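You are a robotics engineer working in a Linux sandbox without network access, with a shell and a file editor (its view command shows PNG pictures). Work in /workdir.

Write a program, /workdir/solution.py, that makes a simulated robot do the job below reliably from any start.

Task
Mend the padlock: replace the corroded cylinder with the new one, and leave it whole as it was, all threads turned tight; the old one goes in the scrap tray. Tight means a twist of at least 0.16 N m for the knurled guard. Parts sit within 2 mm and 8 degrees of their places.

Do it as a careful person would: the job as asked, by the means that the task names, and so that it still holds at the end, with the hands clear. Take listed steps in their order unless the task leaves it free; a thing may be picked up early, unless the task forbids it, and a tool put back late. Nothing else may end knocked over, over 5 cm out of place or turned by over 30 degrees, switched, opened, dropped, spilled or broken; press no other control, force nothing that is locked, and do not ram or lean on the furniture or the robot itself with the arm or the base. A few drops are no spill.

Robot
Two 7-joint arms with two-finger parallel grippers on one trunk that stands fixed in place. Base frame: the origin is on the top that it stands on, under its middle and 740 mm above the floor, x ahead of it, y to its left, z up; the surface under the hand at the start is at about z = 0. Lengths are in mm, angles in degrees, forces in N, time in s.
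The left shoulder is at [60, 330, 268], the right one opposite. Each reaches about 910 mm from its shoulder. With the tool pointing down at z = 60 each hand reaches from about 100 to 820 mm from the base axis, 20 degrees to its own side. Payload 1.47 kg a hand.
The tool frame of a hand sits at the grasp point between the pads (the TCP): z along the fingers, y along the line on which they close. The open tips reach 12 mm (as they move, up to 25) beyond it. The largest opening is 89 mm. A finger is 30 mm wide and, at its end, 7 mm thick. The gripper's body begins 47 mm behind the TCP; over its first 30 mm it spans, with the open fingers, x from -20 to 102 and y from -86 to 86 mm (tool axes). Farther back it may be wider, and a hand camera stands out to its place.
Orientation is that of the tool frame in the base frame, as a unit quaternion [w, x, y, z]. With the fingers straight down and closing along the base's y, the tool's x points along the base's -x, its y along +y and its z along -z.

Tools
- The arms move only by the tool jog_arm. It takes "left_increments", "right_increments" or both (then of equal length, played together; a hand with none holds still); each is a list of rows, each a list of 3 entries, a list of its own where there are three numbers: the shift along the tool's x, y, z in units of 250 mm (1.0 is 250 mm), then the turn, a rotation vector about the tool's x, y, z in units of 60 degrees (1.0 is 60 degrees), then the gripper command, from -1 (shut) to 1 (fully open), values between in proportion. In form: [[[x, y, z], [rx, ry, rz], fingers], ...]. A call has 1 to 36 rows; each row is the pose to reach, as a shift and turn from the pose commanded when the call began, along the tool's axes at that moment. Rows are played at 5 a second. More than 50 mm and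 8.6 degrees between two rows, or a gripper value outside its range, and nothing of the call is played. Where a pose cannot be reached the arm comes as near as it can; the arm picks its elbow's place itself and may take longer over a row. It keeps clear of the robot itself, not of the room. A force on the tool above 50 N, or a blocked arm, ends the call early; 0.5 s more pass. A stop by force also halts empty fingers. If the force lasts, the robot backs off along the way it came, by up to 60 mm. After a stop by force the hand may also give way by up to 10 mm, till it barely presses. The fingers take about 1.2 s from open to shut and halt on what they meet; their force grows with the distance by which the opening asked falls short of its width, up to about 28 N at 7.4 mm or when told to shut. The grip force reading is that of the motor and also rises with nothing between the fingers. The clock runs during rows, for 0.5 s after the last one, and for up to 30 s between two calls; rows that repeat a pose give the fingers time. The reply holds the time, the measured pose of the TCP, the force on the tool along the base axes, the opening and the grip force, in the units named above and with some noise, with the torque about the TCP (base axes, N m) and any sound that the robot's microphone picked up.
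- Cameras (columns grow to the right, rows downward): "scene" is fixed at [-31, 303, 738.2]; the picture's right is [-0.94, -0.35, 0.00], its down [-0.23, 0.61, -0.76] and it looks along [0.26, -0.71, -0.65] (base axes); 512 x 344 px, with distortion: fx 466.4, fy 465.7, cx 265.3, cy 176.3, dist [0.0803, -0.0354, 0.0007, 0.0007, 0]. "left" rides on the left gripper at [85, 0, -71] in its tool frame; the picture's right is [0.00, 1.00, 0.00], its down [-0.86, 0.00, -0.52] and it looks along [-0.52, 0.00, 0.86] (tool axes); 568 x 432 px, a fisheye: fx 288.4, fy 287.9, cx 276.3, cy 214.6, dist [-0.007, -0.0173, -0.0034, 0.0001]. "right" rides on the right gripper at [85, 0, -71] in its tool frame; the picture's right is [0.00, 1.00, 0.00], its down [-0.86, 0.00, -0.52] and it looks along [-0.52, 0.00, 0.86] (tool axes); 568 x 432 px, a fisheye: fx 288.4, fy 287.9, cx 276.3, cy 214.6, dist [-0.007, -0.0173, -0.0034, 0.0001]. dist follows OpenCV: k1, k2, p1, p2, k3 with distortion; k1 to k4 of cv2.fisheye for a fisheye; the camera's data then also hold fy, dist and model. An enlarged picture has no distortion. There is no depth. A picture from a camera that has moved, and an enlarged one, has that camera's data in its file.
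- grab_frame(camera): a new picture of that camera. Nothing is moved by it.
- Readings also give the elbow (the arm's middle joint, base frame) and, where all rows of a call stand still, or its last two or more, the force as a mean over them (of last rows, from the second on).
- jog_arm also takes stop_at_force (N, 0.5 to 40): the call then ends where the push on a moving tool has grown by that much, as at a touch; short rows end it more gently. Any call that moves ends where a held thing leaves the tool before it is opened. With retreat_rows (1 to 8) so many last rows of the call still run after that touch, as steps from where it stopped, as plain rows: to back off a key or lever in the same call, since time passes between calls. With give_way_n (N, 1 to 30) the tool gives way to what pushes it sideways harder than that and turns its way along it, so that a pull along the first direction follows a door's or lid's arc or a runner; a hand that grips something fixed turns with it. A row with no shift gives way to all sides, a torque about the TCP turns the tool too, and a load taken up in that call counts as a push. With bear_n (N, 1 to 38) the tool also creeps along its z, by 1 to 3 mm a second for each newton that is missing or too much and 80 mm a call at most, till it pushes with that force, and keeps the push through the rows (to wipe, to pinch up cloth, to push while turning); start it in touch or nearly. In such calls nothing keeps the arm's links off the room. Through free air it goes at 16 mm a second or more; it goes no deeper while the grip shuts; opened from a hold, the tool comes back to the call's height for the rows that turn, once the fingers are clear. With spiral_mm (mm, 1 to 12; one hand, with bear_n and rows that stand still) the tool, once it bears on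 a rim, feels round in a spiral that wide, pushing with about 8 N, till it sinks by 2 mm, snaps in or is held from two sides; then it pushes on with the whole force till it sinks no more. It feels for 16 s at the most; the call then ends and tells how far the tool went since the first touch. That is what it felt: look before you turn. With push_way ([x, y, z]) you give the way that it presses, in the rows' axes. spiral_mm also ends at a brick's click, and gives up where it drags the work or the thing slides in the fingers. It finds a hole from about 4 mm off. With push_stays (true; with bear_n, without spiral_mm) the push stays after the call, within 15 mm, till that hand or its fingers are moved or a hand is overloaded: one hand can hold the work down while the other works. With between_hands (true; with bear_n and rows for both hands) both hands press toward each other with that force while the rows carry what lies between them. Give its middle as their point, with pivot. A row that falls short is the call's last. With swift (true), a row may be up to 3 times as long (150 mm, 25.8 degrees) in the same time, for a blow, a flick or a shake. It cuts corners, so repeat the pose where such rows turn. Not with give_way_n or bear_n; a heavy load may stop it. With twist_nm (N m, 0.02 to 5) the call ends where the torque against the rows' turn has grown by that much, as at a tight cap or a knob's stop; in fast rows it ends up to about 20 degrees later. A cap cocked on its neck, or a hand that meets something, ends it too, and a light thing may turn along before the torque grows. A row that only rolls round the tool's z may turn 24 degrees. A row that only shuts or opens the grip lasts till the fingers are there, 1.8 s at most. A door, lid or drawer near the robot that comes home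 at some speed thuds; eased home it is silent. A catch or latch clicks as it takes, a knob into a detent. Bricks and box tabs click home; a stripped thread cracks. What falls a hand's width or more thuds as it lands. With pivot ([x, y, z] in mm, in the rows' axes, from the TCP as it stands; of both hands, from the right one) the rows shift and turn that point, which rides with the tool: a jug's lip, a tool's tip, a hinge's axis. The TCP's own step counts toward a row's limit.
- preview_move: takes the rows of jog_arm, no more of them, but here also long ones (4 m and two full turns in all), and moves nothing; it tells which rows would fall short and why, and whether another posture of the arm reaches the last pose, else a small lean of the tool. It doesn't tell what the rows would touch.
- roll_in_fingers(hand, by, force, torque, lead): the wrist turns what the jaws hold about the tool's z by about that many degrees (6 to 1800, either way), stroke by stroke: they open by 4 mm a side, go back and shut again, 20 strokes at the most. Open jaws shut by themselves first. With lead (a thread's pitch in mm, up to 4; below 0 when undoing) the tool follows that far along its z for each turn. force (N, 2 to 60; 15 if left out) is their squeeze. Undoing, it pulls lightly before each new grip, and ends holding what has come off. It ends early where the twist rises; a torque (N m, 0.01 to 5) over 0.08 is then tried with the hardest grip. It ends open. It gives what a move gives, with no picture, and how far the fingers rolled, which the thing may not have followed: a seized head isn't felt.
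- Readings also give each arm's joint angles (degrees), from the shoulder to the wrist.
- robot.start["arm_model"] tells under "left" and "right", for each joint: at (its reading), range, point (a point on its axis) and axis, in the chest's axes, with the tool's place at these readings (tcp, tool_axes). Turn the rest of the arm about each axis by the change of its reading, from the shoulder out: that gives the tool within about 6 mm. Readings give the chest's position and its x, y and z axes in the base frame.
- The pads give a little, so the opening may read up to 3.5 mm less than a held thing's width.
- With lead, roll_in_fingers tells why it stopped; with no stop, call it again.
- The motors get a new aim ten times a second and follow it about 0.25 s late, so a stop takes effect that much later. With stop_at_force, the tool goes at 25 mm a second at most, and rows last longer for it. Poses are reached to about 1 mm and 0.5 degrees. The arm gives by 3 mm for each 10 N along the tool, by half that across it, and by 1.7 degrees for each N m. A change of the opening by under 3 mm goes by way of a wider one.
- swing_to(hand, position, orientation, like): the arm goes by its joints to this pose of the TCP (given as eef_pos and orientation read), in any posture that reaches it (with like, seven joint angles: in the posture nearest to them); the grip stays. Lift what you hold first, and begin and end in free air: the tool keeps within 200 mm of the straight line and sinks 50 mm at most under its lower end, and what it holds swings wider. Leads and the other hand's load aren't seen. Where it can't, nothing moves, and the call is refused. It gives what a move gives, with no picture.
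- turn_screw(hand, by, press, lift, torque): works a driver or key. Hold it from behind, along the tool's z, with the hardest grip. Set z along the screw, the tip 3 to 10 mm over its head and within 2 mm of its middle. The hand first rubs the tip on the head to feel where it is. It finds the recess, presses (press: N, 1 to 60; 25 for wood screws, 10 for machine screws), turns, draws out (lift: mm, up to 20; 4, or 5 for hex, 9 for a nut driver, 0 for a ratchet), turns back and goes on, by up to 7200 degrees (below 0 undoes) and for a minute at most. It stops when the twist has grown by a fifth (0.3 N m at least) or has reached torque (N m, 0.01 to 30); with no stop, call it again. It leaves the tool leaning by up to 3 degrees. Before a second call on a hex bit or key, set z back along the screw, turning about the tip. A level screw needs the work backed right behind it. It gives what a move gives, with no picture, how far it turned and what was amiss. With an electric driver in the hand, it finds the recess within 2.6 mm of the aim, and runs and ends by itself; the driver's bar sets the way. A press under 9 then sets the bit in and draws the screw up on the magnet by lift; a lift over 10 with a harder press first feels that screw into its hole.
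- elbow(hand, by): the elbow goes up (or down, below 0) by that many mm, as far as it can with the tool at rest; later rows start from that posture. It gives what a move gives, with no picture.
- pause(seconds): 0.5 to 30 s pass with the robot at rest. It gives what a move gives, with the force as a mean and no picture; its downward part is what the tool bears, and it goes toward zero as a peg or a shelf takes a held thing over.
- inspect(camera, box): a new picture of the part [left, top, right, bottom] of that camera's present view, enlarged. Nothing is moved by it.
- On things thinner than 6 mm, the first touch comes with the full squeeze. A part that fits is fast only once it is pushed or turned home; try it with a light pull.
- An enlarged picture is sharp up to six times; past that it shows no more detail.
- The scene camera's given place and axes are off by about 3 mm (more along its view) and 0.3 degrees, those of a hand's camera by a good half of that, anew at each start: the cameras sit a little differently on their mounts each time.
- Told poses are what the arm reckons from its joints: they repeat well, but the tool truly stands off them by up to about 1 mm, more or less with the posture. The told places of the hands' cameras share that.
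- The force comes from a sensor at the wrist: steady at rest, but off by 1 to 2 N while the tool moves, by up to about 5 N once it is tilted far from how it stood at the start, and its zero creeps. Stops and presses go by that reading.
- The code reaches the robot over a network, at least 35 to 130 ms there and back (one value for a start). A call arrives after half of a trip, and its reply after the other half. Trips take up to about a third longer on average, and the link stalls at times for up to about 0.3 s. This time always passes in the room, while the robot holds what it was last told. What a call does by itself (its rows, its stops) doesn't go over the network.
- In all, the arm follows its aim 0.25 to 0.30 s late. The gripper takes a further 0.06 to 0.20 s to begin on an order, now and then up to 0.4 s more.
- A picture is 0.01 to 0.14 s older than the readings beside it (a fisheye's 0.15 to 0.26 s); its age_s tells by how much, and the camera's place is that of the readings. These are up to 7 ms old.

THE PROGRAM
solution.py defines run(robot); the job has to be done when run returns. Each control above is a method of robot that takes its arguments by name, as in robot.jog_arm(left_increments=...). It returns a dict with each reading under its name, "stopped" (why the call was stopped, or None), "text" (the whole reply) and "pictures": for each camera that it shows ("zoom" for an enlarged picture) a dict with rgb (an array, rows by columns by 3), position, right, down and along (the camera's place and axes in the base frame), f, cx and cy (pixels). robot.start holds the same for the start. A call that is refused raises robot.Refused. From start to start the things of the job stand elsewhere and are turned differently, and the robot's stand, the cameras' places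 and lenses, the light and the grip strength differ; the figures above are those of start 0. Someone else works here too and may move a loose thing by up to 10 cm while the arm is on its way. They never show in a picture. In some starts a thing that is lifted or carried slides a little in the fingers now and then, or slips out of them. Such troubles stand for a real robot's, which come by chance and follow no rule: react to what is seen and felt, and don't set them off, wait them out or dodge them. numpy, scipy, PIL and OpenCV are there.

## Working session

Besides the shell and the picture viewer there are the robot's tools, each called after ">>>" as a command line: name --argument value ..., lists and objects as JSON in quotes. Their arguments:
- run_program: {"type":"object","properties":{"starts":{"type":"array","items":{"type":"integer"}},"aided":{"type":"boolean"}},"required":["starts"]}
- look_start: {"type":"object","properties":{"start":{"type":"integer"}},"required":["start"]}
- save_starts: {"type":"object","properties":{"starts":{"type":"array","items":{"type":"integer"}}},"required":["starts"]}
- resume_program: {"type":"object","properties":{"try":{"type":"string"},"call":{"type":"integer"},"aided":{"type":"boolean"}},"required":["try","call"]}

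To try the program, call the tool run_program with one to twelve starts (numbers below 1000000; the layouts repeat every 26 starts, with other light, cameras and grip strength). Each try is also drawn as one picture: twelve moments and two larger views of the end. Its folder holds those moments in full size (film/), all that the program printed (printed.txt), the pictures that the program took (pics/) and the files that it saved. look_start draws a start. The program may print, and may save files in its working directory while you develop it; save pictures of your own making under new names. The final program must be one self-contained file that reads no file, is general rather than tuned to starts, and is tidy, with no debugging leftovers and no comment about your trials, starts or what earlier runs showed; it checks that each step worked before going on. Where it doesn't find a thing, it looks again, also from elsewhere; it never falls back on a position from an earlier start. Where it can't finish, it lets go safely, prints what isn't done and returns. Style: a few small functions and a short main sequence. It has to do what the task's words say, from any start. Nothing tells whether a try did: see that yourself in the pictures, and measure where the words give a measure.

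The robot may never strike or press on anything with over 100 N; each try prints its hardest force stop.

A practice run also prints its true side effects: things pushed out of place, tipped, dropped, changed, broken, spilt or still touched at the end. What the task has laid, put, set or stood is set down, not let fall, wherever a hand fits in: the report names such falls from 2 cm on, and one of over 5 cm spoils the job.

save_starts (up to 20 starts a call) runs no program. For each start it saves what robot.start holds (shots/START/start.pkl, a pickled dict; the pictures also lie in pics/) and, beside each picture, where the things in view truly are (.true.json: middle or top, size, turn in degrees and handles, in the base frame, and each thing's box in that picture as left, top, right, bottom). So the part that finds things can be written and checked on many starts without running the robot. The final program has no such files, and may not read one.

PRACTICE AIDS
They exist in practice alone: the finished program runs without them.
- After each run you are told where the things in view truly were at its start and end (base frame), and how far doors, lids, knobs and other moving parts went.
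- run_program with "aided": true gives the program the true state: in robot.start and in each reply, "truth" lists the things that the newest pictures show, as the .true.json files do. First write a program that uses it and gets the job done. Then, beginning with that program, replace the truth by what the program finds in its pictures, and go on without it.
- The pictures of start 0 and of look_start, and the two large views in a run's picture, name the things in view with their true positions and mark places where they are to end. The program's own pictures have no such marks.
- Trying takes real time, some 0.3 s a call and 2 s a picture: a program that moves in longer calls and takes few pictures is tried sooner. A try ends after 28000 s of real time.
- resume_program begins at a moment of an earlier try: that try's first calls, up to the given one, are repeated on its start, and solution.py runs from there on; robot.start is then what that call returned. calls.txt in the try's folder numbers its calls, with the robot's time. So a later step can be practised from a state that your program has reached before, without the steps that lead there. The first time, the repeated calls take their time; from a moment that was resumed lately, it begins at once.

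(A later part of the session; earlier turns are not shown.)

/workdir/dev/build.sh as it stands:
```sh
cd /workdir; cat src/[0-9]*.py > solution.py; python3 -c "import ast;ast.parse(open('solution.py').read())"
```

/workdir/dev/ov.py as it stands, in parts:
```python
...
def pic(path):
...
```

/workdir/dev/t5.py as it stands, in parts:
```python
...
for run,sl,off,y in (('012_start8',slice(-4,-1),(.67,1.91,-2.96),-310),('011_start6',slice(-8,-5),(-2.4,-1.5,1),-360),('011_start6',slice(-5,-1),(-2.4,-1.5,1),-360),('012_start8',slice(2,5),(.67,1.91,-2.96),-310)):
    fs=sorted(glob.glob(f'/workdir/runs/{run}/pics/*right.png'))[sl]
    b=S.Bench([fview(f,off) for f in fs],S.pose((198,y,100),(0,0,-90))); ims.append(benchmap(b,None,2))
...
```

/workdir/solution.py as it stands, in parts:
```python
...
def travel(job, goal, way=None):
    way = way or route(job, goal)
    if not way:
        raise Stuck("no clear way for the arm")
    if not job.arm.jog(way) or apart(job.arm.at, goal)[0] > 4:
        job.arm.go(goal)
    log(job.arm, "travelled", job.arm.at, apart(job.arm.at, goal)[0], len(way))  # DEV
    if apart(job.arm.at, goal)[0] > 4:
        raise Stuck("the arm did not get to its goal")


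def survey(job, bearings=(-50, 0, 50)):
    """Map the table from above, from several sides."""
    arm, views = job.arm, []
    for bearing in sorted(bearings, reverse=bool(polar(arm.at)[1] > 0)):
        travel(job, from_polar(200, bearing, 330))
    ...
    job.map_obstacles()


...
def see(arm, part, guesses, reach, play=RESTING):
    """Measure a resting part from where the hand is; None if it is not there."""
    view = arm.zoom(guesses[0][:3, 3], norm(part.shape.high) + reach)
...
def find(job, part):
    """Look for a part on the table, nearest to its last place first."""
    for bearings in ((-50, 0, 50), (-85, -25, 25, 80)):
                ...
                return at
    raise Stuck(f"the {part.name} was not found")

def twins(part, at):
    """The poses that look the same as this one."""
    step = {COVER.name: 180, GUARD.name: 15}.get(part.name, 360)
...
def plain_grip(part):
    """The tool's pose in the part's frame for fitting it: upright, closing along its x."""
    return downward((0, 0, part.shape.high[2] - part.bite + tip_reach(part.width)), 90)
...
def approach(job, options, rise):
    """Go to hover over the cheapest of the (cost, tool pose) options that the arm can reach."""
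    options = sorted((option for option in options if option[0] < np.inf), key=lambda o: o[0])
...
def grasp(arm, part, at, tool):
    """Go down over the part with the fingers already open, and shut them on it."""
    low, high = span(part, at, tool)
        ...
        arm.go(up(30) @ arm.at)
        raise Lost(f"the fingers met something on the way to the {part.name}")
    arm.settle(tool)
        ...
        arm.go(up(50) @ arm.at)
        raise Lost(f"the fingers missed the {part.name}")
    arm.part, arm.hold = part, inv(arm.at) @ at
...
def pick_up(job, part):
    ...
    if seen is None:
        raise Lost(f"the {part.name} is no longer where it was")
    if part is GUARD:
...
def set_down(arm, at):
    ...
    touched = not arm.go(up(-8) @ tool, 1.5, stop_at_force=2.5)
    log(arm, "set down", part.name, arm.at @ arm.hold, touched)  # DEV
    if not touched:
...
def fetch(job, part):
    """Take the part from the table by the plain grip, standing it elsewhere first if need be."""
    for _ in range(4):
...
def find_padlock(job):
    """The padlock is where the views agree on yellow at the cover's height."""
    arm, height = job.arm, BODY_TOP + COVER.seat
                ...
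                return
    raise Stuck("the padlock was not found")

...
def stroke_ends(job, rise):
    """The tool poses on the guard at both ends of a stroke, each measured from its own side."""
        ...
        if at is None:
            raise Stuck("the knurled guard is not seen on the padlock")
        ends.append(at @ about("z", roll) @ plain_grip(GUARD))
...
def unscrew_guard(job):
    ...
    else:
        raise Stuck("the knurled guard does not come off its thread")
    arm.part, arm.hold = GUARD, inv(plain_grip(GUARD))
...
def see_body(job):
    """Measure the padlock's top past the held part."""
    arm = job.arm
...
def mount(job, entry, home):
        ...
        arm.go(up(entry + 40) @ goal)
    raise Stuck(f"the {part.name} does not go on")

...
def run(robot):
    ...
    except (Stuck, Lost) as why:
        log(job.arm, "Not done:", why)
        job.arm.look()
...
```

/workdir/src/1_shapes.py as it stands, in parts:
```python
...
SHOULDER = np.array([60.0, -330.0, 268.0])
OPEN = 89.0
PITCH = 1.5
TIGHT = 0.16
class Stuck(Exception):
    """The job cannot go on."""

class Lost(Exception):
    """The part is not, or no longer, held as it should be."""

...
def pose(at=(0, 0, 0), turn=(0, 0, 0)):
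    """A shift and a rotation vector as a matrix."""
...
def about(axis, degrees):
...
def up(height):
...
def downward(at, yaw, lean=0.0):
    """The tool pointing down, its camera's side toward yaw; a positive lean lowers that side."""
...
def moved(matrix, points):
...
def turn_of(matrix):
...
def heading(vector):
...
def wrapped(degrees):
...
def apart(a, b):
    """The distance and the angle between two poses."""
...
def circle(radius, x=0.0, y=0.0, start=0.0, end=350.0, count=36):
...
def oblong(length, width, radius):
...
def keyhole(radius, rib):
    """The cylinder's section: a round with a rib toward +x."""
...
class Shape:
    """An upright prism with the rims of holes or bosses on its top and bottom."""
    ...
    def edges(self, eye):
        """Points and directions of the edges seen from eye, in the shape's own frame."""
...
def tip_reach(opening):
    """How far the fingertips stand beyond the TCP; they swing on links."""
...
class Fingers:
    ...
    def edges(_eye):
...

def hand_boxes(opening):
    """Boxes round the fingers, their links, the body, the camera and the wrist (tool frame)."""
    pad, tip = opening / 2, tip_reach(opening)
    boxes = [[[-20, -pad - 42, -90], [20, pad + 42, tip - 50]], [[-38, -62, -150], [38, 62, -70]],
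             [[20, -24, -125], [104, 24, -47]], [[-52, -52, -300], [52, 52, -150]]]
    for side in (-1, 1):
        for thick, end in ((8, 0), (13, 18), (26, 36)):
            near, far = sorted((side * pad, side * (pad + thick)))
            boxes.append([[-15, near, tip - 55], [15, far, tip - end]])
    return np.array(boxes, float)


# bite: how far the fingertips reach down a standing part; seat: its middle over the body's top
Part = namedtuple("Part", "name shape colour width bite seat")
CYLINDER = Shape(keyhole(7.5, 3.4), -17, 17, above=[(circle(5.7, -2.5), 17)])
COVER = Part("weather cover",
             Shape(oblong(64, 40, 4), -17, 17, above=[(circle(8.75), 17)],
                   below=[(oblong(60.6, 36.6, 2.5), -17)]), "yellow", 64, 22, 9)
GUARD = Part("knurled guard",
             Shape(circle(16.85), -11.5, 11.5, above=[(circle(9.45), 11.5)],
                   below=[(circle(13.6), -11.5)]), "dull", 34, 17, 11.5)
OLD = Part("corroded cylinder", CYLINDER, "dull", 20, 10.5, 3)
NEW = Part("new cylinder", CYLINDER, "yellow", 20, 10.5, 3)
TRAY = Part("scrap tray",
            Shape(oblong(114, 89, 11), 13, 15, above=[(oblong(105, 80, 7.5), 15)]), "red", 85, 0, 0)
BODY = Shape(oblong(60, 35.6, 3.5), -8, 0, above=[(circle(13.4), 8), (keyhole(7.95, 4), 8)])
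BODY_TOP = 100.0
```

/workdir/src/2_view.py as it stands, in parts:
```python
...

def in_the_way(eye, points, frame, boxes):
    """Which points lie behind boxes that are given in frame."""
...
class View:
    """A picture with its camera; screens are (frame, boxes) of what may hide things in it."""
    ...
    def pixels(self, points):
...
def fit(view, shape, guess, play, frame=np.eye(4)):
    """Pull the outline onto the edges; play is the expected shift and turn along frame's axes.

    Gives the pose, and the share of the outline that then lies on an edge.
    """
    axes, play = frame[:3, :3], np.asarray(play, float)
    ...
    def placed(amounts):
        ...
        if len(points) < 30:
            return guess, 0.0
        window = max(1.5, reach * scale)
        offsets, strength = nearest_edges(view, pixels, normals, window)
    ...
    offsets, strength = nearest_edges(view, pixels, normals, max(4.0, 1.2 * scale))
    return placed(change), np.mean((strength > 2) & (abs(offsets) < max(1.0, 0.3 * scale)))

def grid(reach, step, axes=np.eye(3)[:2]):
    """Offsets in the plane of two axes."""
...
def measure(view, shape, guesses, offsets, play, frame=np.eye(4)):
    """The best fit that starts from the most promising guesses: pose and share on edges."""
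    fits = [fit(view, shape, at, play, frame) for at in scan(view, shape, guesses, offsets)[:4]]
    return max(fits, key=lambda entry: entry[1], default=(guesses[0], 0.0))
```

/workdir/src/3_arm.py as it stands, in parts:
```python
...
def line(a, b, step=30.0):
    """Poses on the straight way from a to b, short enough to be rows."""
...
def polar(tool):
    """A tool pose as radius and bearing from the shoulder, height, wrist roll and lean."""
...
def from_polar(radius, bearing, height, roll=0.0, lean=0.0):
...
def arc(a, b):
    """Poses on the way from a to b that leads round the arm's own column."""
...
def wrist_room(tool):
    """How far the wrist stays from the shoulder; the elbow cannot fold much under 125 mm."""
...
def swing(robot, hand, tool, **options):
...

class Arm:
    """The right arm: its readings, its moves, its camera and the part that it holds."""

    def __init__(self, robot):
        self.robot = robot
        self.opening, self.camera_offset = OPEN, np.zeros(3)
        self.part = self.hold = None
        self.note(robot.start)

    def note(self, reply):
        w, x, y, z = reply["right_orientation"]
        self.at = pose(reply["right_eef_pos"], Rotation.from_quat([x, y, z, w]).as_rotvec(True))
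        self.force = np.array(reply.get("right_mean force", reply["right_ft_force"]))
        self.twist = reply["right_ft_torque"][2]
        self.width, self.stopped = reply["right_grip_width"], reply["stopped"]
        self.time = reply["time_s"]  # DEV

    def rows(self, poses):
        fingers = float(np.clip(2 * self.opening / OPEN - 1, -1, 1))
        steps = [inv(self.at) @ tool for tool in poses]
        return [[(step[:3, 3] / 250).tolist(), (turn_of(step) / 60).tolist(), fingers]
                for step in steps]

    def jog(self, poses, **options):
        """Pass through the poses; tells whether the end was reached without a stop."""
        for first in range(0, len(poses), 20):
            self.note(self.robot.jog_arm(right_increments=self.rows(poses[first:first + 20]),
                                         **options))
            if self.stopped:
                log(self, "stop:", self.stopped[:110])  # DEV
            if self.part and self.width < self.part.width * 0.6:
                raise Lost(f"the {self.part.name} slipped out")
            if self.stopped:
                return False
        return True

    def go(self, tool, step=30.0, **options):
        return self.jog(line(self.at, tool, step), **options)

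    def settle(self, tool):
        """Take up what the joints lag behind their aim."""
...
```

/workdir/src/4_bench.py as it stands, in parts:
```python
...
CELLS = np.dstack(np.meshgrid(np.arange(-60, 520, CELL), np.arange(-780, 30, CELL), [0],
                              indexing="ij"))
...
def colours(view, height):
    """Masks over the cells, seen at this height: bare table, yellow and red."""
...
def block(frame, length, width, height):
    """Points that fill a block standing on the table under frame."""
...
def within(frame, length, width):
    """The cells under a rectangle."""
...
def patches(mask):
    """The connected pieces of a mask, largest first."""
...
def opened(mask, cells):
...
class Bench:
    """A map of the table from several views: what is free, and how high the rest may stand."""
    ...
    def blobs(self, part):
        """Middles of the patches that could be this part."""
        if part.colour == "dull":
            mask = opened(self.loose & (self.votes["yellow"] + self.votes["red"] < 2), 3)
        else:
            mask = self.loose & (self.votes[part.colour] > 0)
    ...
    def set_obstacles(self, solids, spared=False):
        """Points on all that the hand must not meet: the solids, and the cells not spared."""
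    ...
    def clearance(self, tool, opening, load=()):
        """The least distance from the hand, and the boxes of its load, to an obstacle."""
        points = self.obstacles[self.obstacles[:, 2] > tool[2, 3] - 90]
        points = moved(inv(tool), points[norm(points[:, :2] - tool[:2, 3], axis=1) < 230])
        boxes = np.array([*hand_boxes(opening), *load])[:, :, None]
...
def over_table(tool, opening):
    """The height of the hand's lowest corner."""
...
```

View /workdir/dev/a.png

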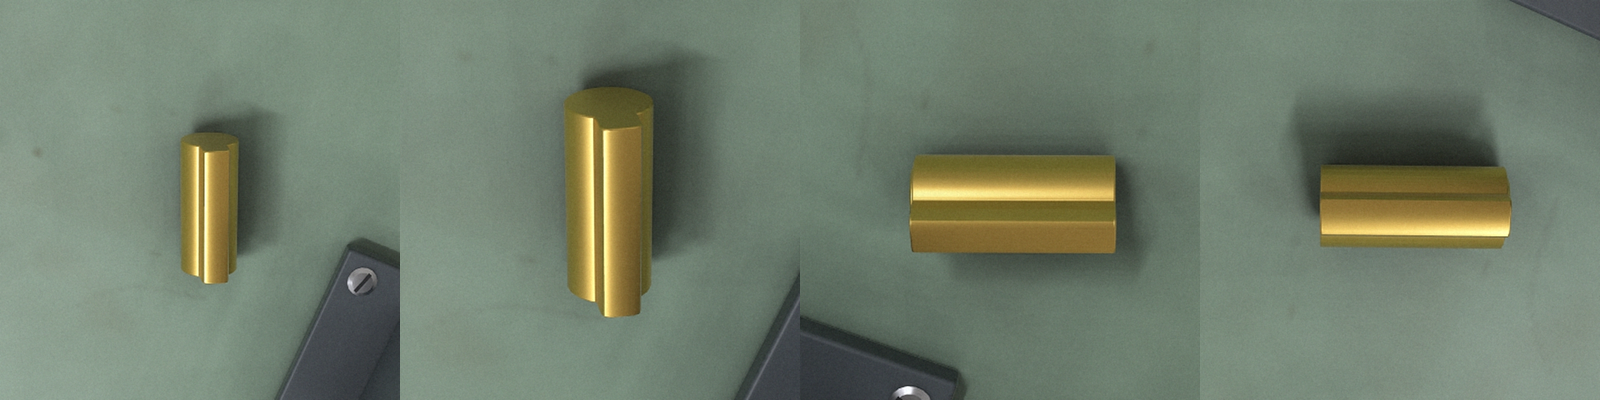

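```bash
cd /workdir
python3 - <<'EOF'
s=open('src/1_shapes.py').read()
a=s.index('def hand_boxes')
s=s[:a]+'''def hand_boxes(opening):
    """Boxes round the links, the body, the camera, the wrist and the fingers (tool frame)."""
    pad, tip = opening / 2, tip_reach(opening)
    boxes = [[[-20, -pad - 42, -90], [20, pad + 42, tip - 50]], [[-38, -62, -150], [38, 62, -70]],
             [[20, -24, -125], [104, 24, -47]], [[-52, -52, -210], [52, 52, -150]],
             [[-95, -95, -295], [95, 95, -210]]]
    for side, (thick, end) in product((-1, 1), ((8, 0), (13, 18), (26, 36))):
        near, far = sorted((side * pad, side * (pad + thick)))
        boxes.append([[-15, near, tip - 55], [15, far, tip - end]])
    return np.array(boxes, float)


# width: between the pads; bite: how far the fingertips reach down it; seat: its middle over the
# body's top; period: the turn after which it looks the same; turns: those at which it has a side
# to be gripped by or to lie on
Part = namedtuple("Part", "name shape colour width bite seat period turns")
CYLINDER = Shape(keyhole(7.5, 3.4), -17, 17, above=[(circle(5.7, -2.5), 17)])
CYLINDER_TURNS = tuple(turn for turn in np.arange(0, 360, 22.5) if turn % 90 != 45)
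COVER = Part("weather cover",
             Shape(oblong(64, 40, 4), -17, 17, above=[(circle(8.75), 17)],
                   below=[(oblong(60.6, 36.6, 2.5), -17)]),
             "yellow", 64, 24, 9, 180, range(0, 360, 90))
GUARD = Part("knurled guard",
             Shape(circle(16.85), -11.5, 11.5, above=[(circle(9.45), 11.5)],
                   below=[(circle(13.6), -11.5)]),
             "dull", 34, 18, 11.5, 15, range(0, 360, 30))
OLD = Part("corroded cylinder", CYLINDER, "dull", 20, 10.5, 3, 360, CYLINDER_TURNS)
NEW = Part("new cylinder", CYLINDER, "yellow", 20, 18, 3, 360, CYLINDER_TURNS)
TRAY = Part("scrap tray",
            Shape(oblong(114, 89, 11), 13, 15, above=[(oblong(105, 80, 7.5), 15)]),
            "red", 89, 0, 0, 180, ())
BODY = Shape(oblong(60, 35.6, 3.5), -8, 0, above=[(circle(13.4), 8), (keyhole(7.95, 4), 8)])
BODY_TOP = 100.0
# length, width and height of the cradle's plate and cheeks, the body, its spigot and its boss
BODY_BLOCKS = ((112, 62, 7), (82, 50, 66), (64, 40, 92), (60, 36, BODY_TOP), (22, 22, 108))


'''
open('src/1_shapes.py','w').write(s)

s=open('src/2_view.py').read()
s=s.replace('''def in_the_way(''','''# share: how much of the outline lies on edges; dots: how many points of it are in sight
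Fit = namedtuple("Fit", "at share dots")


def in_the_way(''',1)
s=s.replace('''    """Pull the outline onto the edges; play is the expected shift and turn along frame's axes.

    Gives the pose, and the share of the outline that then lies on an edge.
    """''','''    """Pull the outline onto the edges; play is the expected shift and turn along frame's axes."""''')
s=s.replace("return guess, 0.0\n","return Fit(guess, 0.0, 0)\n")
s=s.replace('''    return placed(change), np.mean((strength > 2) & (abs(offsets) < max(1.0, 0.3 * scale)))''','''    on_edge = (strength > 2) & (abs(offsets) < max(1.0, 0.3 * scale))
    return Fit(placed(change), on_edge.mean(), len(on_edge))''')
s=s.replace('''    """The best fit that starts from the most promising guesses: pose and share on edges."""''','''    """The best fit that starts from the most promising guesses."""''')
s=s.replace("offsets)[:4]]","offsets)[:6]]")
s=s.replace("key=lambda entry: entry[1], default=(guesses[0], 0.0))","key=lambda found: found.share, default=Fit(guesses[0], 0.0, 0))")
open('src/2_view.py','w').write(s)

s=open('src/3_arm.py').read()
a=s.index('class Arm:')
s=s[:a]+'''class Arm:
    """The right arm: its readings, its moves, its camera and the part that it holds."""

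    def __init__(self, robot):
        self.robot = robot
        self.opening, self.camera_offset = OPEN, np.zeros(3)
        self.part = self.hold = self.lens = None
        self.note(robot.start)

    def note(self, reply):
        w, x, y, z = reply["right_orientation"]
        self.at = pose(reply["right_eef_pos"], Rotation.from_quat([x, y, z, w]).as_rotvec(True))
        self.force = np.array(reply.get("right_mean force", reply["right_ft_force"]))
        self.twist = reply["right_ft_torque"][2]
        self.width, self.stopped = reply["right_grip_width"], reply["stopped"]
        self.time, self.reply = reply["time_s"], reply  # DEV

    def rows(self, poses):
        fingers = float(np.clip(2 * self.opening / OPEN - 1, -1, 1))
        steps = [inv(self.at) @ tool for tool in poses]
        return [[(step[:3, 3] / 250).tolist(), (turn_of(step) / 60).tolist(), fingers]
                for step in steps]

    def jog(self, poses, **options):
        """Pass through the poses; tells whether the end was reached without a stop."""
        while poses:
            poses = line(self.at, poses[0], 40) + poses[1:]
            self.note(self.robot.jog_arm(right_increments=self.rows(poses[:20]), **options))
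            if self.stopped and "as much as was asked" not in self.stopped:  # DEV
                log(self, "stop:", self.stopped[:150])  # DEV
            if self.part and (self.width < 12 or "left the tool" in (self.stopped or "")):
                part, self.part = self.part, None
                raise Again(f"the {part.name} slipped out of the fingers")
            if self.stopped:
                return False
            poses = poses[20:]
        return True

    def go(self, tool, step=30.0, **options):
        return self.jog(line(self.at, tool, step), **options)

    def touch(self, depth, force=3):
        """Go down gently by this much at most; tells whether something was met."""
        return not self.go(up(-depth) @ self.at, 2, stop_at_force=force)

    def settle(self, tool):
        """Take up what the joints lag behind their aim."""
        for _ in range(4):
            distance, angle = apart(self.at, tool)
            if distance < 0.35 and angle < 0.35:
                break
            self.go(pose(0.4 * (self.at - tool)[:3, 3]) @ tool)

    def fingers(self, opening):
        self.opening = min(opening, OPEN)
        self.jog([self.at])

    def release(self, gap=14):
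        self.part = None
        self.fingers(self.width + gap)

    def load(self):
        """The box round the held part in the tool frame, if there is one."""
        corners = moved(self.hold, self.part.shape.corners) if self.part else None
        return [[corners.min(0), corners.max(0)]] if self.part else []

    def reaches(self, poses):
        rows = self.rows(poses[::-1][::len(poses) // 30 + 1][::-1])
        try:
            return "fall short" not in self.robot.preview_move(right_increments=rows)["text"]
        except self.robot.Refused:
            return False

    def view(self, picture):
        offset = self.at[:3, :3] @ self.camera_offset
        return View(picture, offset, [(self.at, hand_boxes(self.width)[5:])])

    def look(self):
        self.lens = self.robot.grab_frame(camera="right")["pictures"]["right"]
        return self.view(self.lens)

    def zoom(self, point, radius):
        """An enlarged picture of a ball round the point."""
        mount = self.at @ pose((85, 0, -71), (0, -31.2, 0))
        lens = dict(self.lens, position=mount[:3, 3], right=mount[:3, 1], down=-mount[:3, 0],
                    along=mount[:3, 2])
        half = max(40, lens["f"] * radius / norm(point - mount[:3, 3]))
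        size = np.array(lens["rgb"].shape[1::-1])
        middle = np.clip(View(lens, 0).pixels(point), 0, size)
        box = np.r_[np.maximum(middle - half, 0), np.minimum(middle + half, size)].astype(int)
        return self.view(self.robot.inspect(camera="right", box=box.tolist())["pictures"]["zoom"])

    def calibrate(self):
        """Find how the camera sits on its mount, from where it sees the open fingers."""
        view = self.zoom(self.at[:3, 3], 57)
        view.screens = []
        guesses = [pose(depth * view.axes[2]) @ self.at for depth in (-4, 0, 4)]
        found = measure(view, Fingers, guesses, grid(5, 0.5, view.axes[:2]), [3, 3, 3, 0, 0, 0],
                        self.at)
        if found.share > 0.8:
            self.camera_offset -= (inv(self.at) @ found.at)[:3, 3]
        log(self, "camera", self.camera_offset, found.share)  # DEV
        return found.share > 0.8


def log(arm, *words):  # DEV
    np.set_printoptions(suppress=True, precision=1, linewidth=200)  # DEV
    words = [f"{w[:3, 3]}{(turn_of(w) if w[2, 2] > -0.7 else turn_of(w @ about('x', 180))).round(1)}{'v' * bool(w[2, 2] <= -0.7)}" if getattr(w, "shape", 0) == (4, 4) else round(w, 2) if isinstance(w, float) else w for w in words]  # DEV
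    print(f"{arm.time:.0f}", *words)  # DEV
# DEV
# DEV
'''
open('src/3_arm.py','w').write(s)

s=open('src/1_shapes.py').read()
s=s.replace('''class Lost(Exception):
    """The part is not, or no longer, held as it should be."""''','''class Again(Exception):
    """A step did not work out, and may be tried again."""''')
open('src/1_shapes.py','w').write(s)

s=open('src/4_bench.py').read()
s=s.replace('''            mask = opened(self.loose & (self.votes["yellow"] + self.votes["red"] < 2), 3)
''','''            coloured = self.votes["yellow"] + self.votes["red"] > 1
            mask = opened(self.loose & ~coloured, 3 if part is GUARD else 2)
''')
s=s.replace("points = self.obstacles[self.obstacles[:, 2] > tool[2, 3] - 90]","points = self.obstacles[self.obstacles[:, 2] > tool[2, 3] - 100]")
s=s.replace("axis=1) < 230])","axis=1) < 300])")
open('src/4_bench.py','w').write(s)
EOF
cat > src/5_moves.py <<'EOF'
# ---------------------------------------------------------------- getting about and finding

RESTING = [3, 3, 0.7, 0.15, 0.15, 8]
HELD = [2, 0.3, 2, 0.5, 4, 3]


class Job:
    """What is known so far: the table's map, the padlock, what is on it and where the rest is."""

    def __init__(self, robot):
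        self.arm = Arm(robot)
        self.bench = self.body = self.stroke_ends = None
        self.places, self.mounted = {}, [OLD, GUARD, COVER]

    def seat(self, part):
        return self.body @ up(part.seat)

    def map_obstacles(self, spared=False):
        solids = [block(pose(SHOULDER), 70, 70, 330), block(pose(SHOULDER), 100, 100, 20)]
        if self.body is not None:
            solids += [block(self.body, *size) for size in BODY_BLOCKS]
            solids += [moved(self.seat(part), part.shape.corners) for part in self.mounted]
        self.bench.set_obstacles(solids, spared)


def route(job, goal, beyond=()):
    """The lowest clear way to the goal, if the arm can go it and on to the poses beyond."""
    arm = job.arm
    low = min(arm.at[2, 3], goal[2, 3])
    for height in [low] + [z for z in (115, 150, 185, 230, 280, 330) if z > low + 10]:
        start, end = (up(max(0, height - tool[2, 3])) @ tool for tool in (arm.at, goal))
        across = arc(start, end)
        if job.bench and any(job.bench.clearance(tool, arm.width, arm.load()) < 18
                             for tool in across):
            continue
        way = line(arm.at, start) + [start] + across + [end] + line(end, goal)
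        if arm.reaches(way + list(beyond)):
            return way
    return None


def travel(job, goal, way=None):
    arm, way = job.arm, way or route(job, goal)
    if not way:
        raise Again("there is no clear way for the arm")
    if arm.jog(way) and apart(arm.at, goal)[0] > 3:
        arm.go(goal)
    if apart(arm.at, goal)[0] > 3:
        log(arm, "short", arm.at, goal, arm.stopped)  # DEV
        raise Again("the arm did not get to its goal")


def strain(job, tool, opening):
    """How awkward a pose is for the hand and the arm; infinite where it will not do."""
    room, roll = wrist_room(tool), abs(polar(tool)[3])
    if room < 85 or roll > 165 or over_table(tool, opening) < 1.5:
        return np.inf
    clearance = min(job.bench.clearance(up(z) @ tool, opening) for z in (0, 25))
    if clearance < 4:
        return np.inf
    return max(0, 16 - clearance) * 1.5 + max(0, 140 - room) / 5 + max(0, roll - 45) / 20


def approach(job, options, rise):
    """Go to hover over the cheapest of the (cost, tool pose) options that the arm can reach."""
    options = sorted((option for option in options if option[0] < np.inf), key=lambda o: o[0])
    for cost, tool in options[:40]:
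        way = route(job, up(rise) @ tool, [up(rise / 2) @ tool, tool])
        log(job.arm, "option", cost, tool, polar(tool), wrist_room(tool), bool(way))  # DEV
        if way:
            travel(job, up(rise) @ tool, way)
            return tool
    raise Again("there is no pose that the arm can reach")


def survey(job, bearings=(-50, 0, 50)):
    """Map the table from above, from several sides."""
    arm, views = job.arm, []
    for bearing in sorted(bearings, reverse=bool(polar(arm.at)[1] > 0)):
        travel(job, from_polar(200, bearing, 330))
        views.append(arm.look())
    job.bench = Bench(views, job.body)
    job.map_obstacles()


def resting(part, at):
    """The pose, raised or lowered till the part just touches the table."""
    return up(-moved(at, part.shape.corners)[:, 2].min()) @ at


def stances(part, spot):
    """The ways in which the part can stand or lie at a spot, but for turning it end for end."""
    step, place = 12 if part.shape is CYLINDER else 6, pose((*spot[:2], 0))
    lying = [resting(part, about("x", 90) @ about("z", turn)) for turn in part.turns
             if turn < part.period]
    return ([place @ about("z", yaw) @ up(part.shape.high[2])
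             for yaw in range(0, part.period, step)]
            + [place @ about("z", yaw) @ at for at in lying for yaw in range(0, 180, step)])


def twins(part, at):
    """The poses that look the same as this one."""
    return [at @ about("z", yaw) for yaw in range(0, 360, part.period)]


def see(job, part, guesses, reach, play=RESTING):
    """Measure a resting part from where the hand is; None if it is not there."""
    view = job.arm.zoom(guesses[0][:3, 3], norm(part.shape.high) + reach)
    if job.body is not None:
        view.screens.append((job.body, [[[-29, -17, -90], [29, 17, -1]],
                                        [[-11, -11, -1], [11, 11, 7]]]))
    found = measure(view, part.shape, guesses, grid(reach, 1.0), play)
    other = fit(view, part.shape, found.at @ about("x", 180), play)
    log(job.arm, "see", part.name, found.at, found.share, found.dots, "flipped", other.share, other.dots)  # DEV
    if other.dots * (other.share - 0.35) > found.dots * (found.share - 0.35) + 3:
        found = other
    return found.at if found.share > 0.55 else None


def see_end(job, part, at):
    """Look at a lying part along its axis, to tell its top from its bottom."""
    views = [downward(at[:3, 3] + side * 60 * at[:3, 2] + [0, 0, z], heading(side * at[:3, 2]))
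             for side in (-1, 1) for z in (130, 190, 270)]
    approach(job, [(strain(job, tool, OPEN) + tool[2, 3] / 20, tool) for tool in views], 0)
    return see(job, part, [at] + stances(part, at[:3, 3]), 5)


def find(job, part):
    """Look for a part on the table, nearest to its last place first."""
    for bearings in ((-50, 0, 50), (-85, -25, 25, 80)):
        survey(job, bearings)
        last = job.places.get(part, job.body)[:3, 3]
        for spot in sorted(job.bench.blobs(part), key=lambda spot: norm(spot - last))[:6]:
            radius, bearing = polar(pose(spot))[:2]
            travel(job, from_polar(np.clip(radius, 200, 260), np.clip(bearing, -95, 95), 280))
            at = see(job, part, stances(part, spot), 12)
            if at is not None and abs(at[2, 2]) < 0.5 and part is not OLD:
                at = see_end(job, part, at)
            if at is not None:
                job.places[part] = at
                return at
    raise Again(f"the {part.name} was not found")


# ---------------------------------------------------------------- taking and setting down

def plain_grip(part):
    """The tool's pose in the part's frame for fitting it: upright, closing along its x."""
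    return downward((0, 0, part.shape.high[2] - part.bite + tip_reach(part.width)), 90)


def span(part, hold):
    """The held part's least and greatest y in the tool frame."""
    across = moved(hold, part.shape.corners)[:, 1]
    return across.min(), across.max()


def put_downs(part, hold):
    """Tool poses that rest the held part on the table, each with the quarter turns that the part
    then still lacks to stand upright."""
    upright = np.degrees(np.arctan2(-hold[0, 2], -hold[2, 2]))
    for quarters in (0, 1, -1, 2):
        lean = wrapped(upright + 90 * quarters)
        if -66 < lean < 38:
            at = downward((0, 0, 0), 0, lean) @ hold
            yield abs(quarters), resting(part, pose(-at[:3, 3]) @ at) @ inv(hold)


def grips(part, at):
    """Tool poses to take a resting part by, each with a cost: least for the plain grip, then for
    those that let the part be stood upright."""
    if at[2, 2] > 0.5:
        yield from ((0, twin @ plain_grip(part)) for twin in twins(part, at))
    if abs(at[2, 2]) > 0.5:
        yaws = heading(at[:3, 0]) + 90 + np.array(part.turns)
    else:
        yaws = heading(at[:3, 2]) + np.array([0, 180])
    for yaw, lean in product(yaws, (0, 15, -15, 22, 30, -30, -60)):
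        tool = downward(at[:3, 3], yaw, lean)
        low, high = span(part, inv(tool) @ at)
        tool = tool @ pose((0, (low + high) / 2, 5 - tip_reach(high - low)))
        tool = up(max(0, 3 - over_table(tool, 20))) @ tool
        quarters, put = next(put_downs(part, inv(tool) @ at))
        tool = tool @ inv(put) @ up(max(0, 3 - over_table(put, 20))) @ put
        yield 10 + abs(lean) / 6 + 30 * quarters * (part is not OLD), tool


def grasp(arm, part, at, tool):
    """Go down over the part with the fingers already open, and shut them on it."""
    low, high = span(part, inv(tool) @ at)
    if not arm.go(tool, 5, stop_at_force=5):
        raise Again(f"the fingers met something on the way to the {part.name}")
    arm.settle(tool)
    arm.fingers(0)
    log(arm, "grasp", part.name, arm.at, arm.width, high - low, arm.force)  # DEV
    if abs(arm.width - (high - low)) > 6:
        raise Again(f"the fingers missed the {part.name}")
    arm.part, arm.hold = part, inv(arm.at) @ at
    arm.hold[1, 3] -= sum(span(part, arm.hold)) / 2


def check_hold(arm):
    """Measure how the part now sits in the fingers; tells whether it was seen there."""
    part, at = arm.part, arm.at @ arm.hold
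    view = arm.zoom(at[:3, 3], norm(part.shape.high) + 10)
    guesses = [pose(at[:3, 3], tip * arm.at[:3, 1]) @ pose(-at[:3, 3]) @ at
               for tip in range(-24, 25, 4)]
    found = max(fit(view, part.shape, at, HELD, arm.at),
                measure(view, part.shape, guesses, grid(14, 0.8, arm.at[:3, [0, 2]].T), HELD, arm.at),
                key=lambda found: found.share)
    log(arm, "hold", part.name, inv(arm.at) @ found.at, "change", inv(at) @ found.at, found.share, arm.width)  # DEV
    if found.share > 0.5:
        arm.hold = inv(arm.at) @ found.at
    return found.share > 0.5


def holds_plainly(arm):
    """Whether the part sits in the fingers so that it can be fitted."""
    for twin in twins(arm.part, arm.hold):
        error = twin @ plain_grip(arm.part)
        if norm(error[:2, 3]) < 5 and norm(turn_of(error)) < 9:
            arm.hold = twin
            return True
    return False


def pick_up(job, part):
    """Find the part on the table and lift it."""
    arm, at = job.arm, find(job, part)
    arm.fingers(part.width + 20)
    for _ in range(4):
        size = np.ptp(moved(inv(at) @ at, part.shape.corners), axis=0)
        job.map_obstacles(norm(CELLS[..., :2] - at[:2, 3], axis=2) < norm(size) / 2 + 8)
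        tool = approach(job, [(cost + strain(job, tool, arm.opening), tool)
                              for cost, tool in grips(part, at)], 50)
        seen = see(job, part, [at] + stances(part, at[:3, 3]), 6)
        if seen is None:
            raise Again(f"the {part.name} is no longer where it was")
        at, planned = min(twins(part, seen), key=lambda twin: apart(twin, at)[1]), at
        if apart(at, planned)[1] < 12:
            break
    tool = min((grip for _, grip in grips(part, at)), key=lambda grip: sum(apart(grip, tool)))
    arm.go(up(45) @ tool)
    grasp(arm, part, at, tool)
    arm.go(up(40) @ arm.at)
    check_hold(arm)


def set_down(arm, tool):
    """From above this tool pose, lower the held part till it is borne, and let go."""
    part, at = arm.part, tool @ arm.hold
    check_hold(arm)
    bottom = moved(at, part.shape.corners)[:, 2].min()
    arm.go(up(14) @ tool, 5, stop_at_force=4)
    touched = arm.touch(24)
    check_hold(arm)
    gap = moved(arm.at @ arm.hold, part.shape.corners)[:, 2].min() - bottom
    log(arm, "set down", part.name, arm.at @ arm.hold, touched, gap)  # DEV
    if not touched or abs(gap) > 3:
        raise Again(f"the place for the {part.name} is not as it was seen")
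    arm.release()
    arm.go(up(50) @ arm.at)


def free_spots(job, part):
    """Spots on the table with room for the part and the hand, best first, each with its cost."""
    costs = norm(CELLS - job.body[:3, 3], axis=2) / 36 - np.minimum(job.bench.room, 80) / 3
    radius = norm(CELLS[..., :2] - SHOULDER[:2], axis=2)
    costs[(job.bench.room < part.width / 2 + 18) | (radius < 205)] = np.inf
    spots = zip(costs[::8, ::8].flat, CELLS[::8, ::8].reshape(-1, 3))
    return sorted(spots, key=lambda spot: spot[0])[:60]


def stand_aside(job):
    """Set the held part on free table, as upright as can be and ready for the next grip."""
    arm, part = job.arm, job.arm.part
    opening, options = min(part.width + 20, OPEN), []
    for quarters, put in put_downs(part, arm.hold):
        nexts = sorted(grips(part, put @ arm.hold), key=lambda grip: grip[0])[:3]
        for (cost, spot), roll in product(free_spots(job, part), range(-135, 136, 45)):
            place = pose(spot, (0, 0, heading(spot - SHOULDER) + roll))
            cost += 60 * quarters + abs(roll) / 45 + strain(job, place @ put, opening)
            if cost < np.inf:
                cost += min(price + strain(job, place @ grip, opening) for price, grip in nexts)
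            options.append((cost, place @ put))
    tool = approach(job, options, 45)
    job.places[part] = tool @ arm.hold
    set_down(arm, tool)


def fetch(job, part):
    """Take the part from the table by the plain grip, standing it elsewhere first if need be."""
    for _ in range(6):
        if job.arm.part:
            stand_aside(job)
        pick_up(job, part)
        if holds_plainly(job.arm):
            return
    raise Again(f"there is no good grip on the {part.name}")


EOF
cat > src/6_steps.py <<'EOF'
# ---------------------------------------------------------------- work on the padlock

STROKE = 40.0
LEAD = PITCH * 2 * STROKE / 360


def get_ready(job):
    """Put the left hand out of the way, and measure the right hand's camera."""
    arm, robot = job.arm, job.arm.robot
    swing(robot, "left", downward((330, 150, 420), 180))
    arm.note(swing(robot, "right", from_polar(200, 0, 330), like=[0, -56, 0, 142, 0, 90, 0]))
    arm.fingers(OPEN)
    arm.look()
    for bearing in (0, -30, 30):
        travel(job, from_polar(200, bearing, 330))
        if arm.calibrate():
            return


def find_padlock(job):
    """The padlock is where the views agree on yellow at the cover's height."""
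    height = BODY_TOP + COVER.seat
    for bearings in ((-50, 0, 50), (-75, -25, 25, 75)):
        survey(job, bearings)
        mask = np.all([colours(view, height + 17)["yellow"] for view in job.bench.views], axis=0)
        for patch in patches(mask & (job.bench.leaflet == 0))[:3]:
            spot = CELLS[patch].mean(0) + [0, 0, height]
            travel(job, downward(spot + [0, 0, 90], 0))
            at = see(job, COVER, [pose(spot, (0, 0, yaw)) for yaw in range(-180, 0, 5)], 8)
            if at is not None:
                job.body = pose((*at[:2, 3], BODY_TOP), (0, 0, heading(at[:3, 0])))
                job.bench = Bench(job.bench.views, job.body)
                job.map_obstacles()
                return
    raise Again("the padlock was not found")


def see_seated(job, part, roll=0.0):
    """Hover over the padlock and measure the part on it; None if it is not there."""
    job.arm.fingers(part.width + 20)
    travel(job, job.seat(part) @ up(45) @ about("z", roll) @ plain_grip(part))
    guesses = [up(rise) @ job.seat(part) for rise in ((0, 3, 6) if part is GUARD else (0,))]
    at = see(job, part, guesses, 2, [2, 2, 1.5, 0.3, 0.3, 2])
    return at if at is None else pose(at[:3, 3], (0, 0, heading(job.body[:3, 0])))


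def draw_off(job):
    """Lift the held part straight off the padlock."""
    arm, part = job.arm, job.arm.part
    clear = up(34) @ arm.at
    if not any(arm.go(clear, 3, stop_at_force=8) for _ in range(4)):
        arm.release()
        raise Again(f"the {part.name} does not come off")
    arm.go(up(20) @ arm.at)
    check_hold(arm)


def comes_free(arm, unloaded):
    """Whether what the fingers hold follows a light pull."""
    before = arm.at
    for _ in range(8):
        arm.jog([up(0.8) @ arm.at] * 3)
        log(arm, "pull", arm.at[2, 3] - before[2, 3], arm.force[2] - unloaded)  # DEV
        if unloaded - arm.force[2] > 2:
            break
        if (arm.at - before)[2, 3] > 2.2:
            return True
    arm.go(before)
    return False


def unscrew(job):
    """Undo the guard stroke by stroke, and end holding it."""
    arm = job.arm
    seen = [see_seated(job, GUARD, roll) for roll in (STROKE, -STROKE)]
    if any(at is None for at in seen):
        raise Again("the knurled guard is not seen on the padlock")
    job.stroke_ends = [pose((*at[:2, 3], BODY_TOP + GUARD.seat)) @ pose(-at[:3, 3]) @ at
                       @ about("z", roll) @ plain_grip(GUARD)
                       for at, roll in zip(seen, (STROKE, -STROKE))]
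    end, start = job.stroke_ends
    rise = max(0, seen[1][2, 3] - job.seat(GUARD)[2, 3] - 1)
    if not arm.go(up(rise) @ start, 5, stop_at_force=8):
        raise Again("the fingers met something on the way to the knurled guard")
    for _ in range(30):
        arm.go(up(rise) @ start)
        unloaded = arm.force[2]
        arm.fingers(0)
        rise = min(rise + LEAD, 7)
        arm.go(up(rise) @ end)
        log(arm, "undo", rise, arm.at, arm.force, arm.twist, arm.width)  # DEV
        if rise > 4 and comes_free(arm, unloaded):
            arm.part, arm.hold = GUARD, inv(plain_grip(GUARD))
            return
        arm.fingers(GUARD.width + 8)
    raise Again("the knurled guard does not come off its thread")


def take_off(job, part):
    """Take the part off the padlock; tells whether it was there."""
    at = see_seated(job, part)
    if at is not None:
        if part is GUARD:
            unscrew(job)
        else:
            grasp(job.arm, part, at, pose((0, 0, (job.seat(part) - at)[2, 3])) @ at @ plain_grip(part))
        draw_off(job)
    job.mounted = [other for other in job.mounted if other is not part]
    job.map_obstacles()
    return at is not None


def lay_aside(job, part):
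    """Take the cover or the guard off and stand it on the table."""
    if job.arm.part:
        survey(job)
    elif not take_off(job, part):
        find(job, part)
        return
    stand_aside(job)
    survey(job)


def in_tray(tray, at):
    return (abs(moved(inv(tray), at[:3, 3])) < [52, 40, 15]).all()


def lay_in_tray(job):
    """Set the held cylinder on the floor of the tray, and see that it is in."""
    arm, tray = job.arm, job.places[TRAY]
    job.map_obstacles(within(tray, 136, 111))
    job.bench.obstacles = np.vstack([job.bench.obstacles, moved(tray, TRAY.shape.top[0][::3])])
    _, put = min(put_downs(OLD, arm.hold), key=lambda option: abs(polar(option[1])[4]))
    options = []
    for x, y, roll, lean in product((0, -22, 22), (0, -12, 12), (0, -45, 45), (0, 15, 30)):
        spot = moved(tray, (x, y, -11))
        at = pose(spot, (0, 0, heading(spot - SHOULDER) + roll)) @ about("y", lean) @ put @ arm.hold
        tool = up(4) @ resting(OLD, at) @ inv(arm.hold)
        options.append((strain(job, tool, OLD.width + 14) + lean / 2 + norm([x, y]) / 10, tool))
    tool = approach(job, options, 50)
    seen = see(job, TRAY, [tray], 5)
    if seen is None:
        raise Again("the scrap tray is no longer where it was")
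    job.places[OLD] = tool @ arm.hold
    set_down(arm, tool)
    at, tray = see(job, OLD, [job.places[OLD]], 5), see(job, TRAY, [tray], 5)
    if at is None or tray is None or not in_tray(tray, at):
        raise Again("the corroded cylinder is not seen in the tray")


def scrap(job, part):
    """Bring the corroded cylinder from wherever it is into the scrap tray."""
    tray = find(job, TRAY)
    if not job.arm.part and not (part in job.mounted and take_off(job, part)):
        if in_tray(tray, find(job, part)):
            return
        pick_up(job, part)
    lay_in_tray(job)


def see_body(job):
    """Measure the padlock's top past the held part."""
    arm = job.arm
    view = arm.zoom(job.body[:3, 3], 42)
    view.screens.append((arm.at, arm.load()))
    found = measure(view, BODY, [job.body], grid(2, 0.5), [1, 1, 0.5, 0.15, 0.15, 1.5])
    log(arm, "body", found.at, found.share)  # DEV
    if found.share > 0.5:
        job.body = pose((*found.at[:2, 3], BODY_TOP), (0, 0, heading(found.at[:3, 0])))


def mount(job, entry, entered):
    """Lower the held part onto the padlock; it first meets it at entry mm over its seat, and
    is on once it is under entered."""
    arm, part = job.arm, job.arm.part
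    for _ in range(3):
        travel(job, up(entry + 45) @ job.seat(part) @ inv(arm.hold))
        see_body(job)
        for gap in (18, 3):
            if not (check_hold(arm) and holds_plainly(arm)):
                raise Again(f"the {part.name} has shifted in the fingers")
            goal = job.seat(part) @ inv(arm.hold)
            arm.go(up(entry + gap) @ goal, 5, stop_at_force=4)
        arm.settle(up(entry + 3) @ goal)
        for _ in range(3):
            arm.touch((arm.at - goal)[2, 3] + 3)
            log(arm, "mount", part.name, (arm.at - goal)[:3, 3], arm.force)  # DEV
            if (arm.at - goal)[2, 3] > entered:
                arm.jog([arm.at] * 3, bear_n=5, spiral_mm=3)
                log(arm, "spiral", part.name, (arm.at - goal)[:3, 3], arm.force)  # DEV
            if (arm.at - goal)[2, 3] < entered:
                job.mounted.append(part)
                return
        arm.go(up(entry + 45) @ goal)
    raise Again(f"the {part.name} does not go on")


def screw_on(job):
    """Run the guard down its thread with a light grip, stroke by stroke, till it resists."""
    arm, (start, end) = job.arm, job.stroke_ends
    rise = 6.0
    for _ in range(30):
        arm.fingers(GUARD.width + 8)
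        arm.go(up(rise) @ start)
        unloaded = arm.twist
        arm.fingers(GUARD.width - 4)
        rise = max(rise - LEAD, 0)
        arm.go(up(rise) @ end, twist_nm=0.08)
        log(arm, "do", rise, arm.at, arm.force, arm.twist - unloaded, arm.width)  # DEV
        if arm.stopped or arm.twist - unloaded > 0.08:
            break
    arm.fingers(GUARD.width + 8)


def tighten(job):
    """Turn the guard with the hardest grip, a degree at a time; gives the twist it took."""
    arm, most = job.arm, 0.0
    arm.go(job.stroke_ends[0] @ about("z", 20))
    unloaded = arm.twist
    arm.fingers(0)
    for _ in range(40):
        arm.jog([arm.at @ about("z", 1.0)] * 3)
        log(arm, "tighten", arm.at, arm.force, arm.twist - unloaded)  # DEV
        most = max(most, arm.twist - unloaded)
        if most > TIGHT + 0.1:
            break
    arm.fingers(GUARD.width + 8)
    return most


def press_home(job, part):
    """Press on the mounted part with the shut fingertips; gives how high it then stands."""
    arm = job.arm
    top = job.seat(part) @ downward((0, 0, part.shape.high[2] + tip_reach(0)), 90)
    arm.go(up(45) @ arm.at)
    arm.fingers(0)
    arm.go(up(14) @ top)
    arm.touch(18, 6)
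    height = (arm.at - top)[2, 3]
    log(arm, "pressed", part.name, height, arm.force)  # DEV
    arm.go(up(20) @ top)
    return height


def put_on(job, part, entry, entered):
    """Fetch the part and fit it to the padlock, unless it is already there; then check it."""
    if part not in job.mounted:
        fetch(job, part)
        mount(job, entry, entered)
        job.arm.release(10)
    elif part is GUARD:
        job.arm.fingers(GUARD.width + 12)
        travel(job, up(45) @ job.stroke_ends[0])
    if part is GUARD:
        screw_on(job)
        if tighten(job) < TIGHT + 0.04:
            raise Again("the knurled guard is not tight")
    height = press_home(job, part)
    if see_seated(job, part) is None and height < 2:
        job.mounted.remove(part)
        raise Again(f"the {part.name} is not on the padlock")
    if abs(height) > 2:
        raise Again(f"the {part.name} does not sit in its place")


def insist(job, step, *arguments):
    """Do a step; where it does not work out, get clear and go at it again."""
    arm = job.arm
    for _ in range(8):
        try:
            return step(job, *arguments)
        except Again as trouble:
            print(f"Once more: {trouble}.")
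            if arguments and "slipped" in str(trouble):
                job.places[arguments[0]] = arm.at
            if not arm.part:
                arm.fingers(max(arm.opening, arm.width + 14))
            arm.go(up(max(0, min(40, 300 - arm.at[2, 3]))) @ arm.at)
    raise Stuck(f"{step.__name__} kept failing")


def run(robot):
    job = Job(robot)
    try:
        insist(job, get_ready)
        insist(job, find_padlock)
        insist(job, lay_aside, COVER)
        insist(job, lay_aside, GUARD)
        insist(job, scrap, OLD)
        insist(job, put_on, NEW, 22, 10)
        insist(job, put_on, GUARD, 8, 7.2)
        insist(job, put_on, COVER, 31, 3)
        travel(job, from_polar(200, 0, 330))
        print("done")
    except Stuck as why:
        log(job.arm, "Not done:", why)
        job.arm.look()
        robot.grab_frame(camera="scene")
EOF
sh dev/build.sh; python3 -m pyflakes solution.py 2>&1 | head
cat > dev/t4.py <<'EOF'
from ov import *
import glob,time
np.set_printoptions(suppress=True,precision=1)
for f,off,spot in (('015_start3/pics/236_zoom.png',(-2.12,-.49,.29),(232,-257)),('015_start3/pics/239_zoom.png',(-2.12,-.49,.29),(232,-257)),('015_start3/pics/242_zoom.png',(-2.12,-.49,.29),(232,-257))):
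    p=pic('/workdir/runs/'+f); yaw={'236':21.9,'239':20,'242':112}[f[-12:-9]]
    v=S.View(p,S.downward((0,0,0),yaw)[:3,:3]@np.array(off))
    t=time.time()
    r=S.measure(v,S.NEW.shape,S.stances(S.NEW,spot),S.grid(12,1.),S.RESTING)
    o=S.fit(v,S.NEW.shape,r.at@S.about('x',180),S.RESTING)
    print(r.at[:3,3],r.at[:3,2],r.at[:3,0],r.share,r.dots,o.share,o.dots,time.time()-t)
at=r.at
for c,t in S.grips(S.NEW,at):
    h=np.linalg.inv(t)@at
    print(round(c,1),S.polar(t),h[:3,3],round(S.over_table(t,40),1),[(q,S.polar(p)[[2,4]],round(S.over_table(p,40),1)) for q,p in S.put_downs(S.NEW,h)])
EOF
cd dev && python3 t4.py
```

```text
python3.13: No module named pyflakes
[ 230.1 -259.4    9.4] [ 0.9  0.4 -0. ] [ 0. -0.  1.] 0.6296296296296297 135 0.8686868686868687 99 1.045421838760376
[ 230.7 -259.5    9.7] [0.9 0.4 0. ] [-0. -0.  1.] 0.6187050359712231 139 0.8446601941747572 103 1.0910358428955078
[ 231.  -257.8    9.7] [0.9 0.4 0. ] [ 0.1 -0.4  0.9] 0.8902439024390244 82 0.8780487804878049 82 0.9890248775482178
40.0 [185.7  23.2  29.7  -1.9   0. ] [ 0.  1. 20.] 5.9 [(1, array([29.8,  0. ]), np.float64(5.9))]
42.5 [190.9  23.1  31.   -1.8  15. ] [ 0.5  1.  21.9] 4.1 [(1, array([31., 15.]), np.float64(4.1))]
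42.5 [180.5  23.2  31.   -1.9 -15. ] [-0.5  1.  21.9] 4.1 [(1, array([ 31.1, -15. ]), np.float64(4.1))]
43.7 [193.2  23.1  31.8  -1.8  22. ] [ 1.3  1.  23.2] 4.0 [(1, array([31.8, 22. ]), np.float64(4.1))]
15.0 [197.2  23.1  32.1  -1.7  30. ] [ 1.3  1.  25.1] 4.0 [(0, array([ 28.5, -60. ]), np.float64(3.6)), (1, array([32.2, 30. ]), np.float64(4.0))]
45.0 [175.7  23.3  32.1  -2.  -30. ] [-2.5  1.  24.4] 4.0 [(1, array([ 32.2, -30. ]), np.float64(4.0))]
50.0 [168.4  23.4  28.5  -2.  -60. ] [-7.6  1.  24.4] 3.6 [(1, array([ 28.5, -60. ]), np.float64(3.6)), (2, array([34.3, 30. ]), np.float64(6.1))]
40.0 [185.7  23.2  29.7 178.1  -0. ] [-0. -1. 20.] 5.9 [(1, array([29.8, -0. ]), np.float64(5.9))]
42.5 [180.5  23.2  31.  178.1  15. ] [ 0.5 -1.  21.9] 4.1 [(1, array([31.1, 15. ]), np.float64(4.1))]
42.5 [190.9  23.1  31.  178.2 -15. ] [-0.5 -1.  21.9] 4.1 [(1, array([ 31., -15.]), np.float64(4.1))]
43.7 [178.2  23.3  31.8 178.1  22. ] [ 1.3 -1.  23.2] 4.0 [(1, array([31.8, 22. ]), np.float64(4.1))]
45.0 [175.7  23.3  32.1 178.   30. ] [ 2.5 -1.  24.4] 4.0 [(1, array([32.2, 30. ]), np.float64(4.0)), (2, array([ 27., -60.]), np.float64(2.1))]
45.0 [195.7  23.1  32.1 178.2 -30. ] [-2.5 -1.  24.4] 4.0 [(1, array([ 32.2, -30. ]), np.float64(4.0))]
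20.0 [203.   23.   28.5 178.3 -60. ] [-7.6 -1.  24.4] 3.6 [(0, array([34.3, 30. ]), np.float64(6.1)), (1, array([ 28.5, -60. ]), np.float64(3.6))]
```

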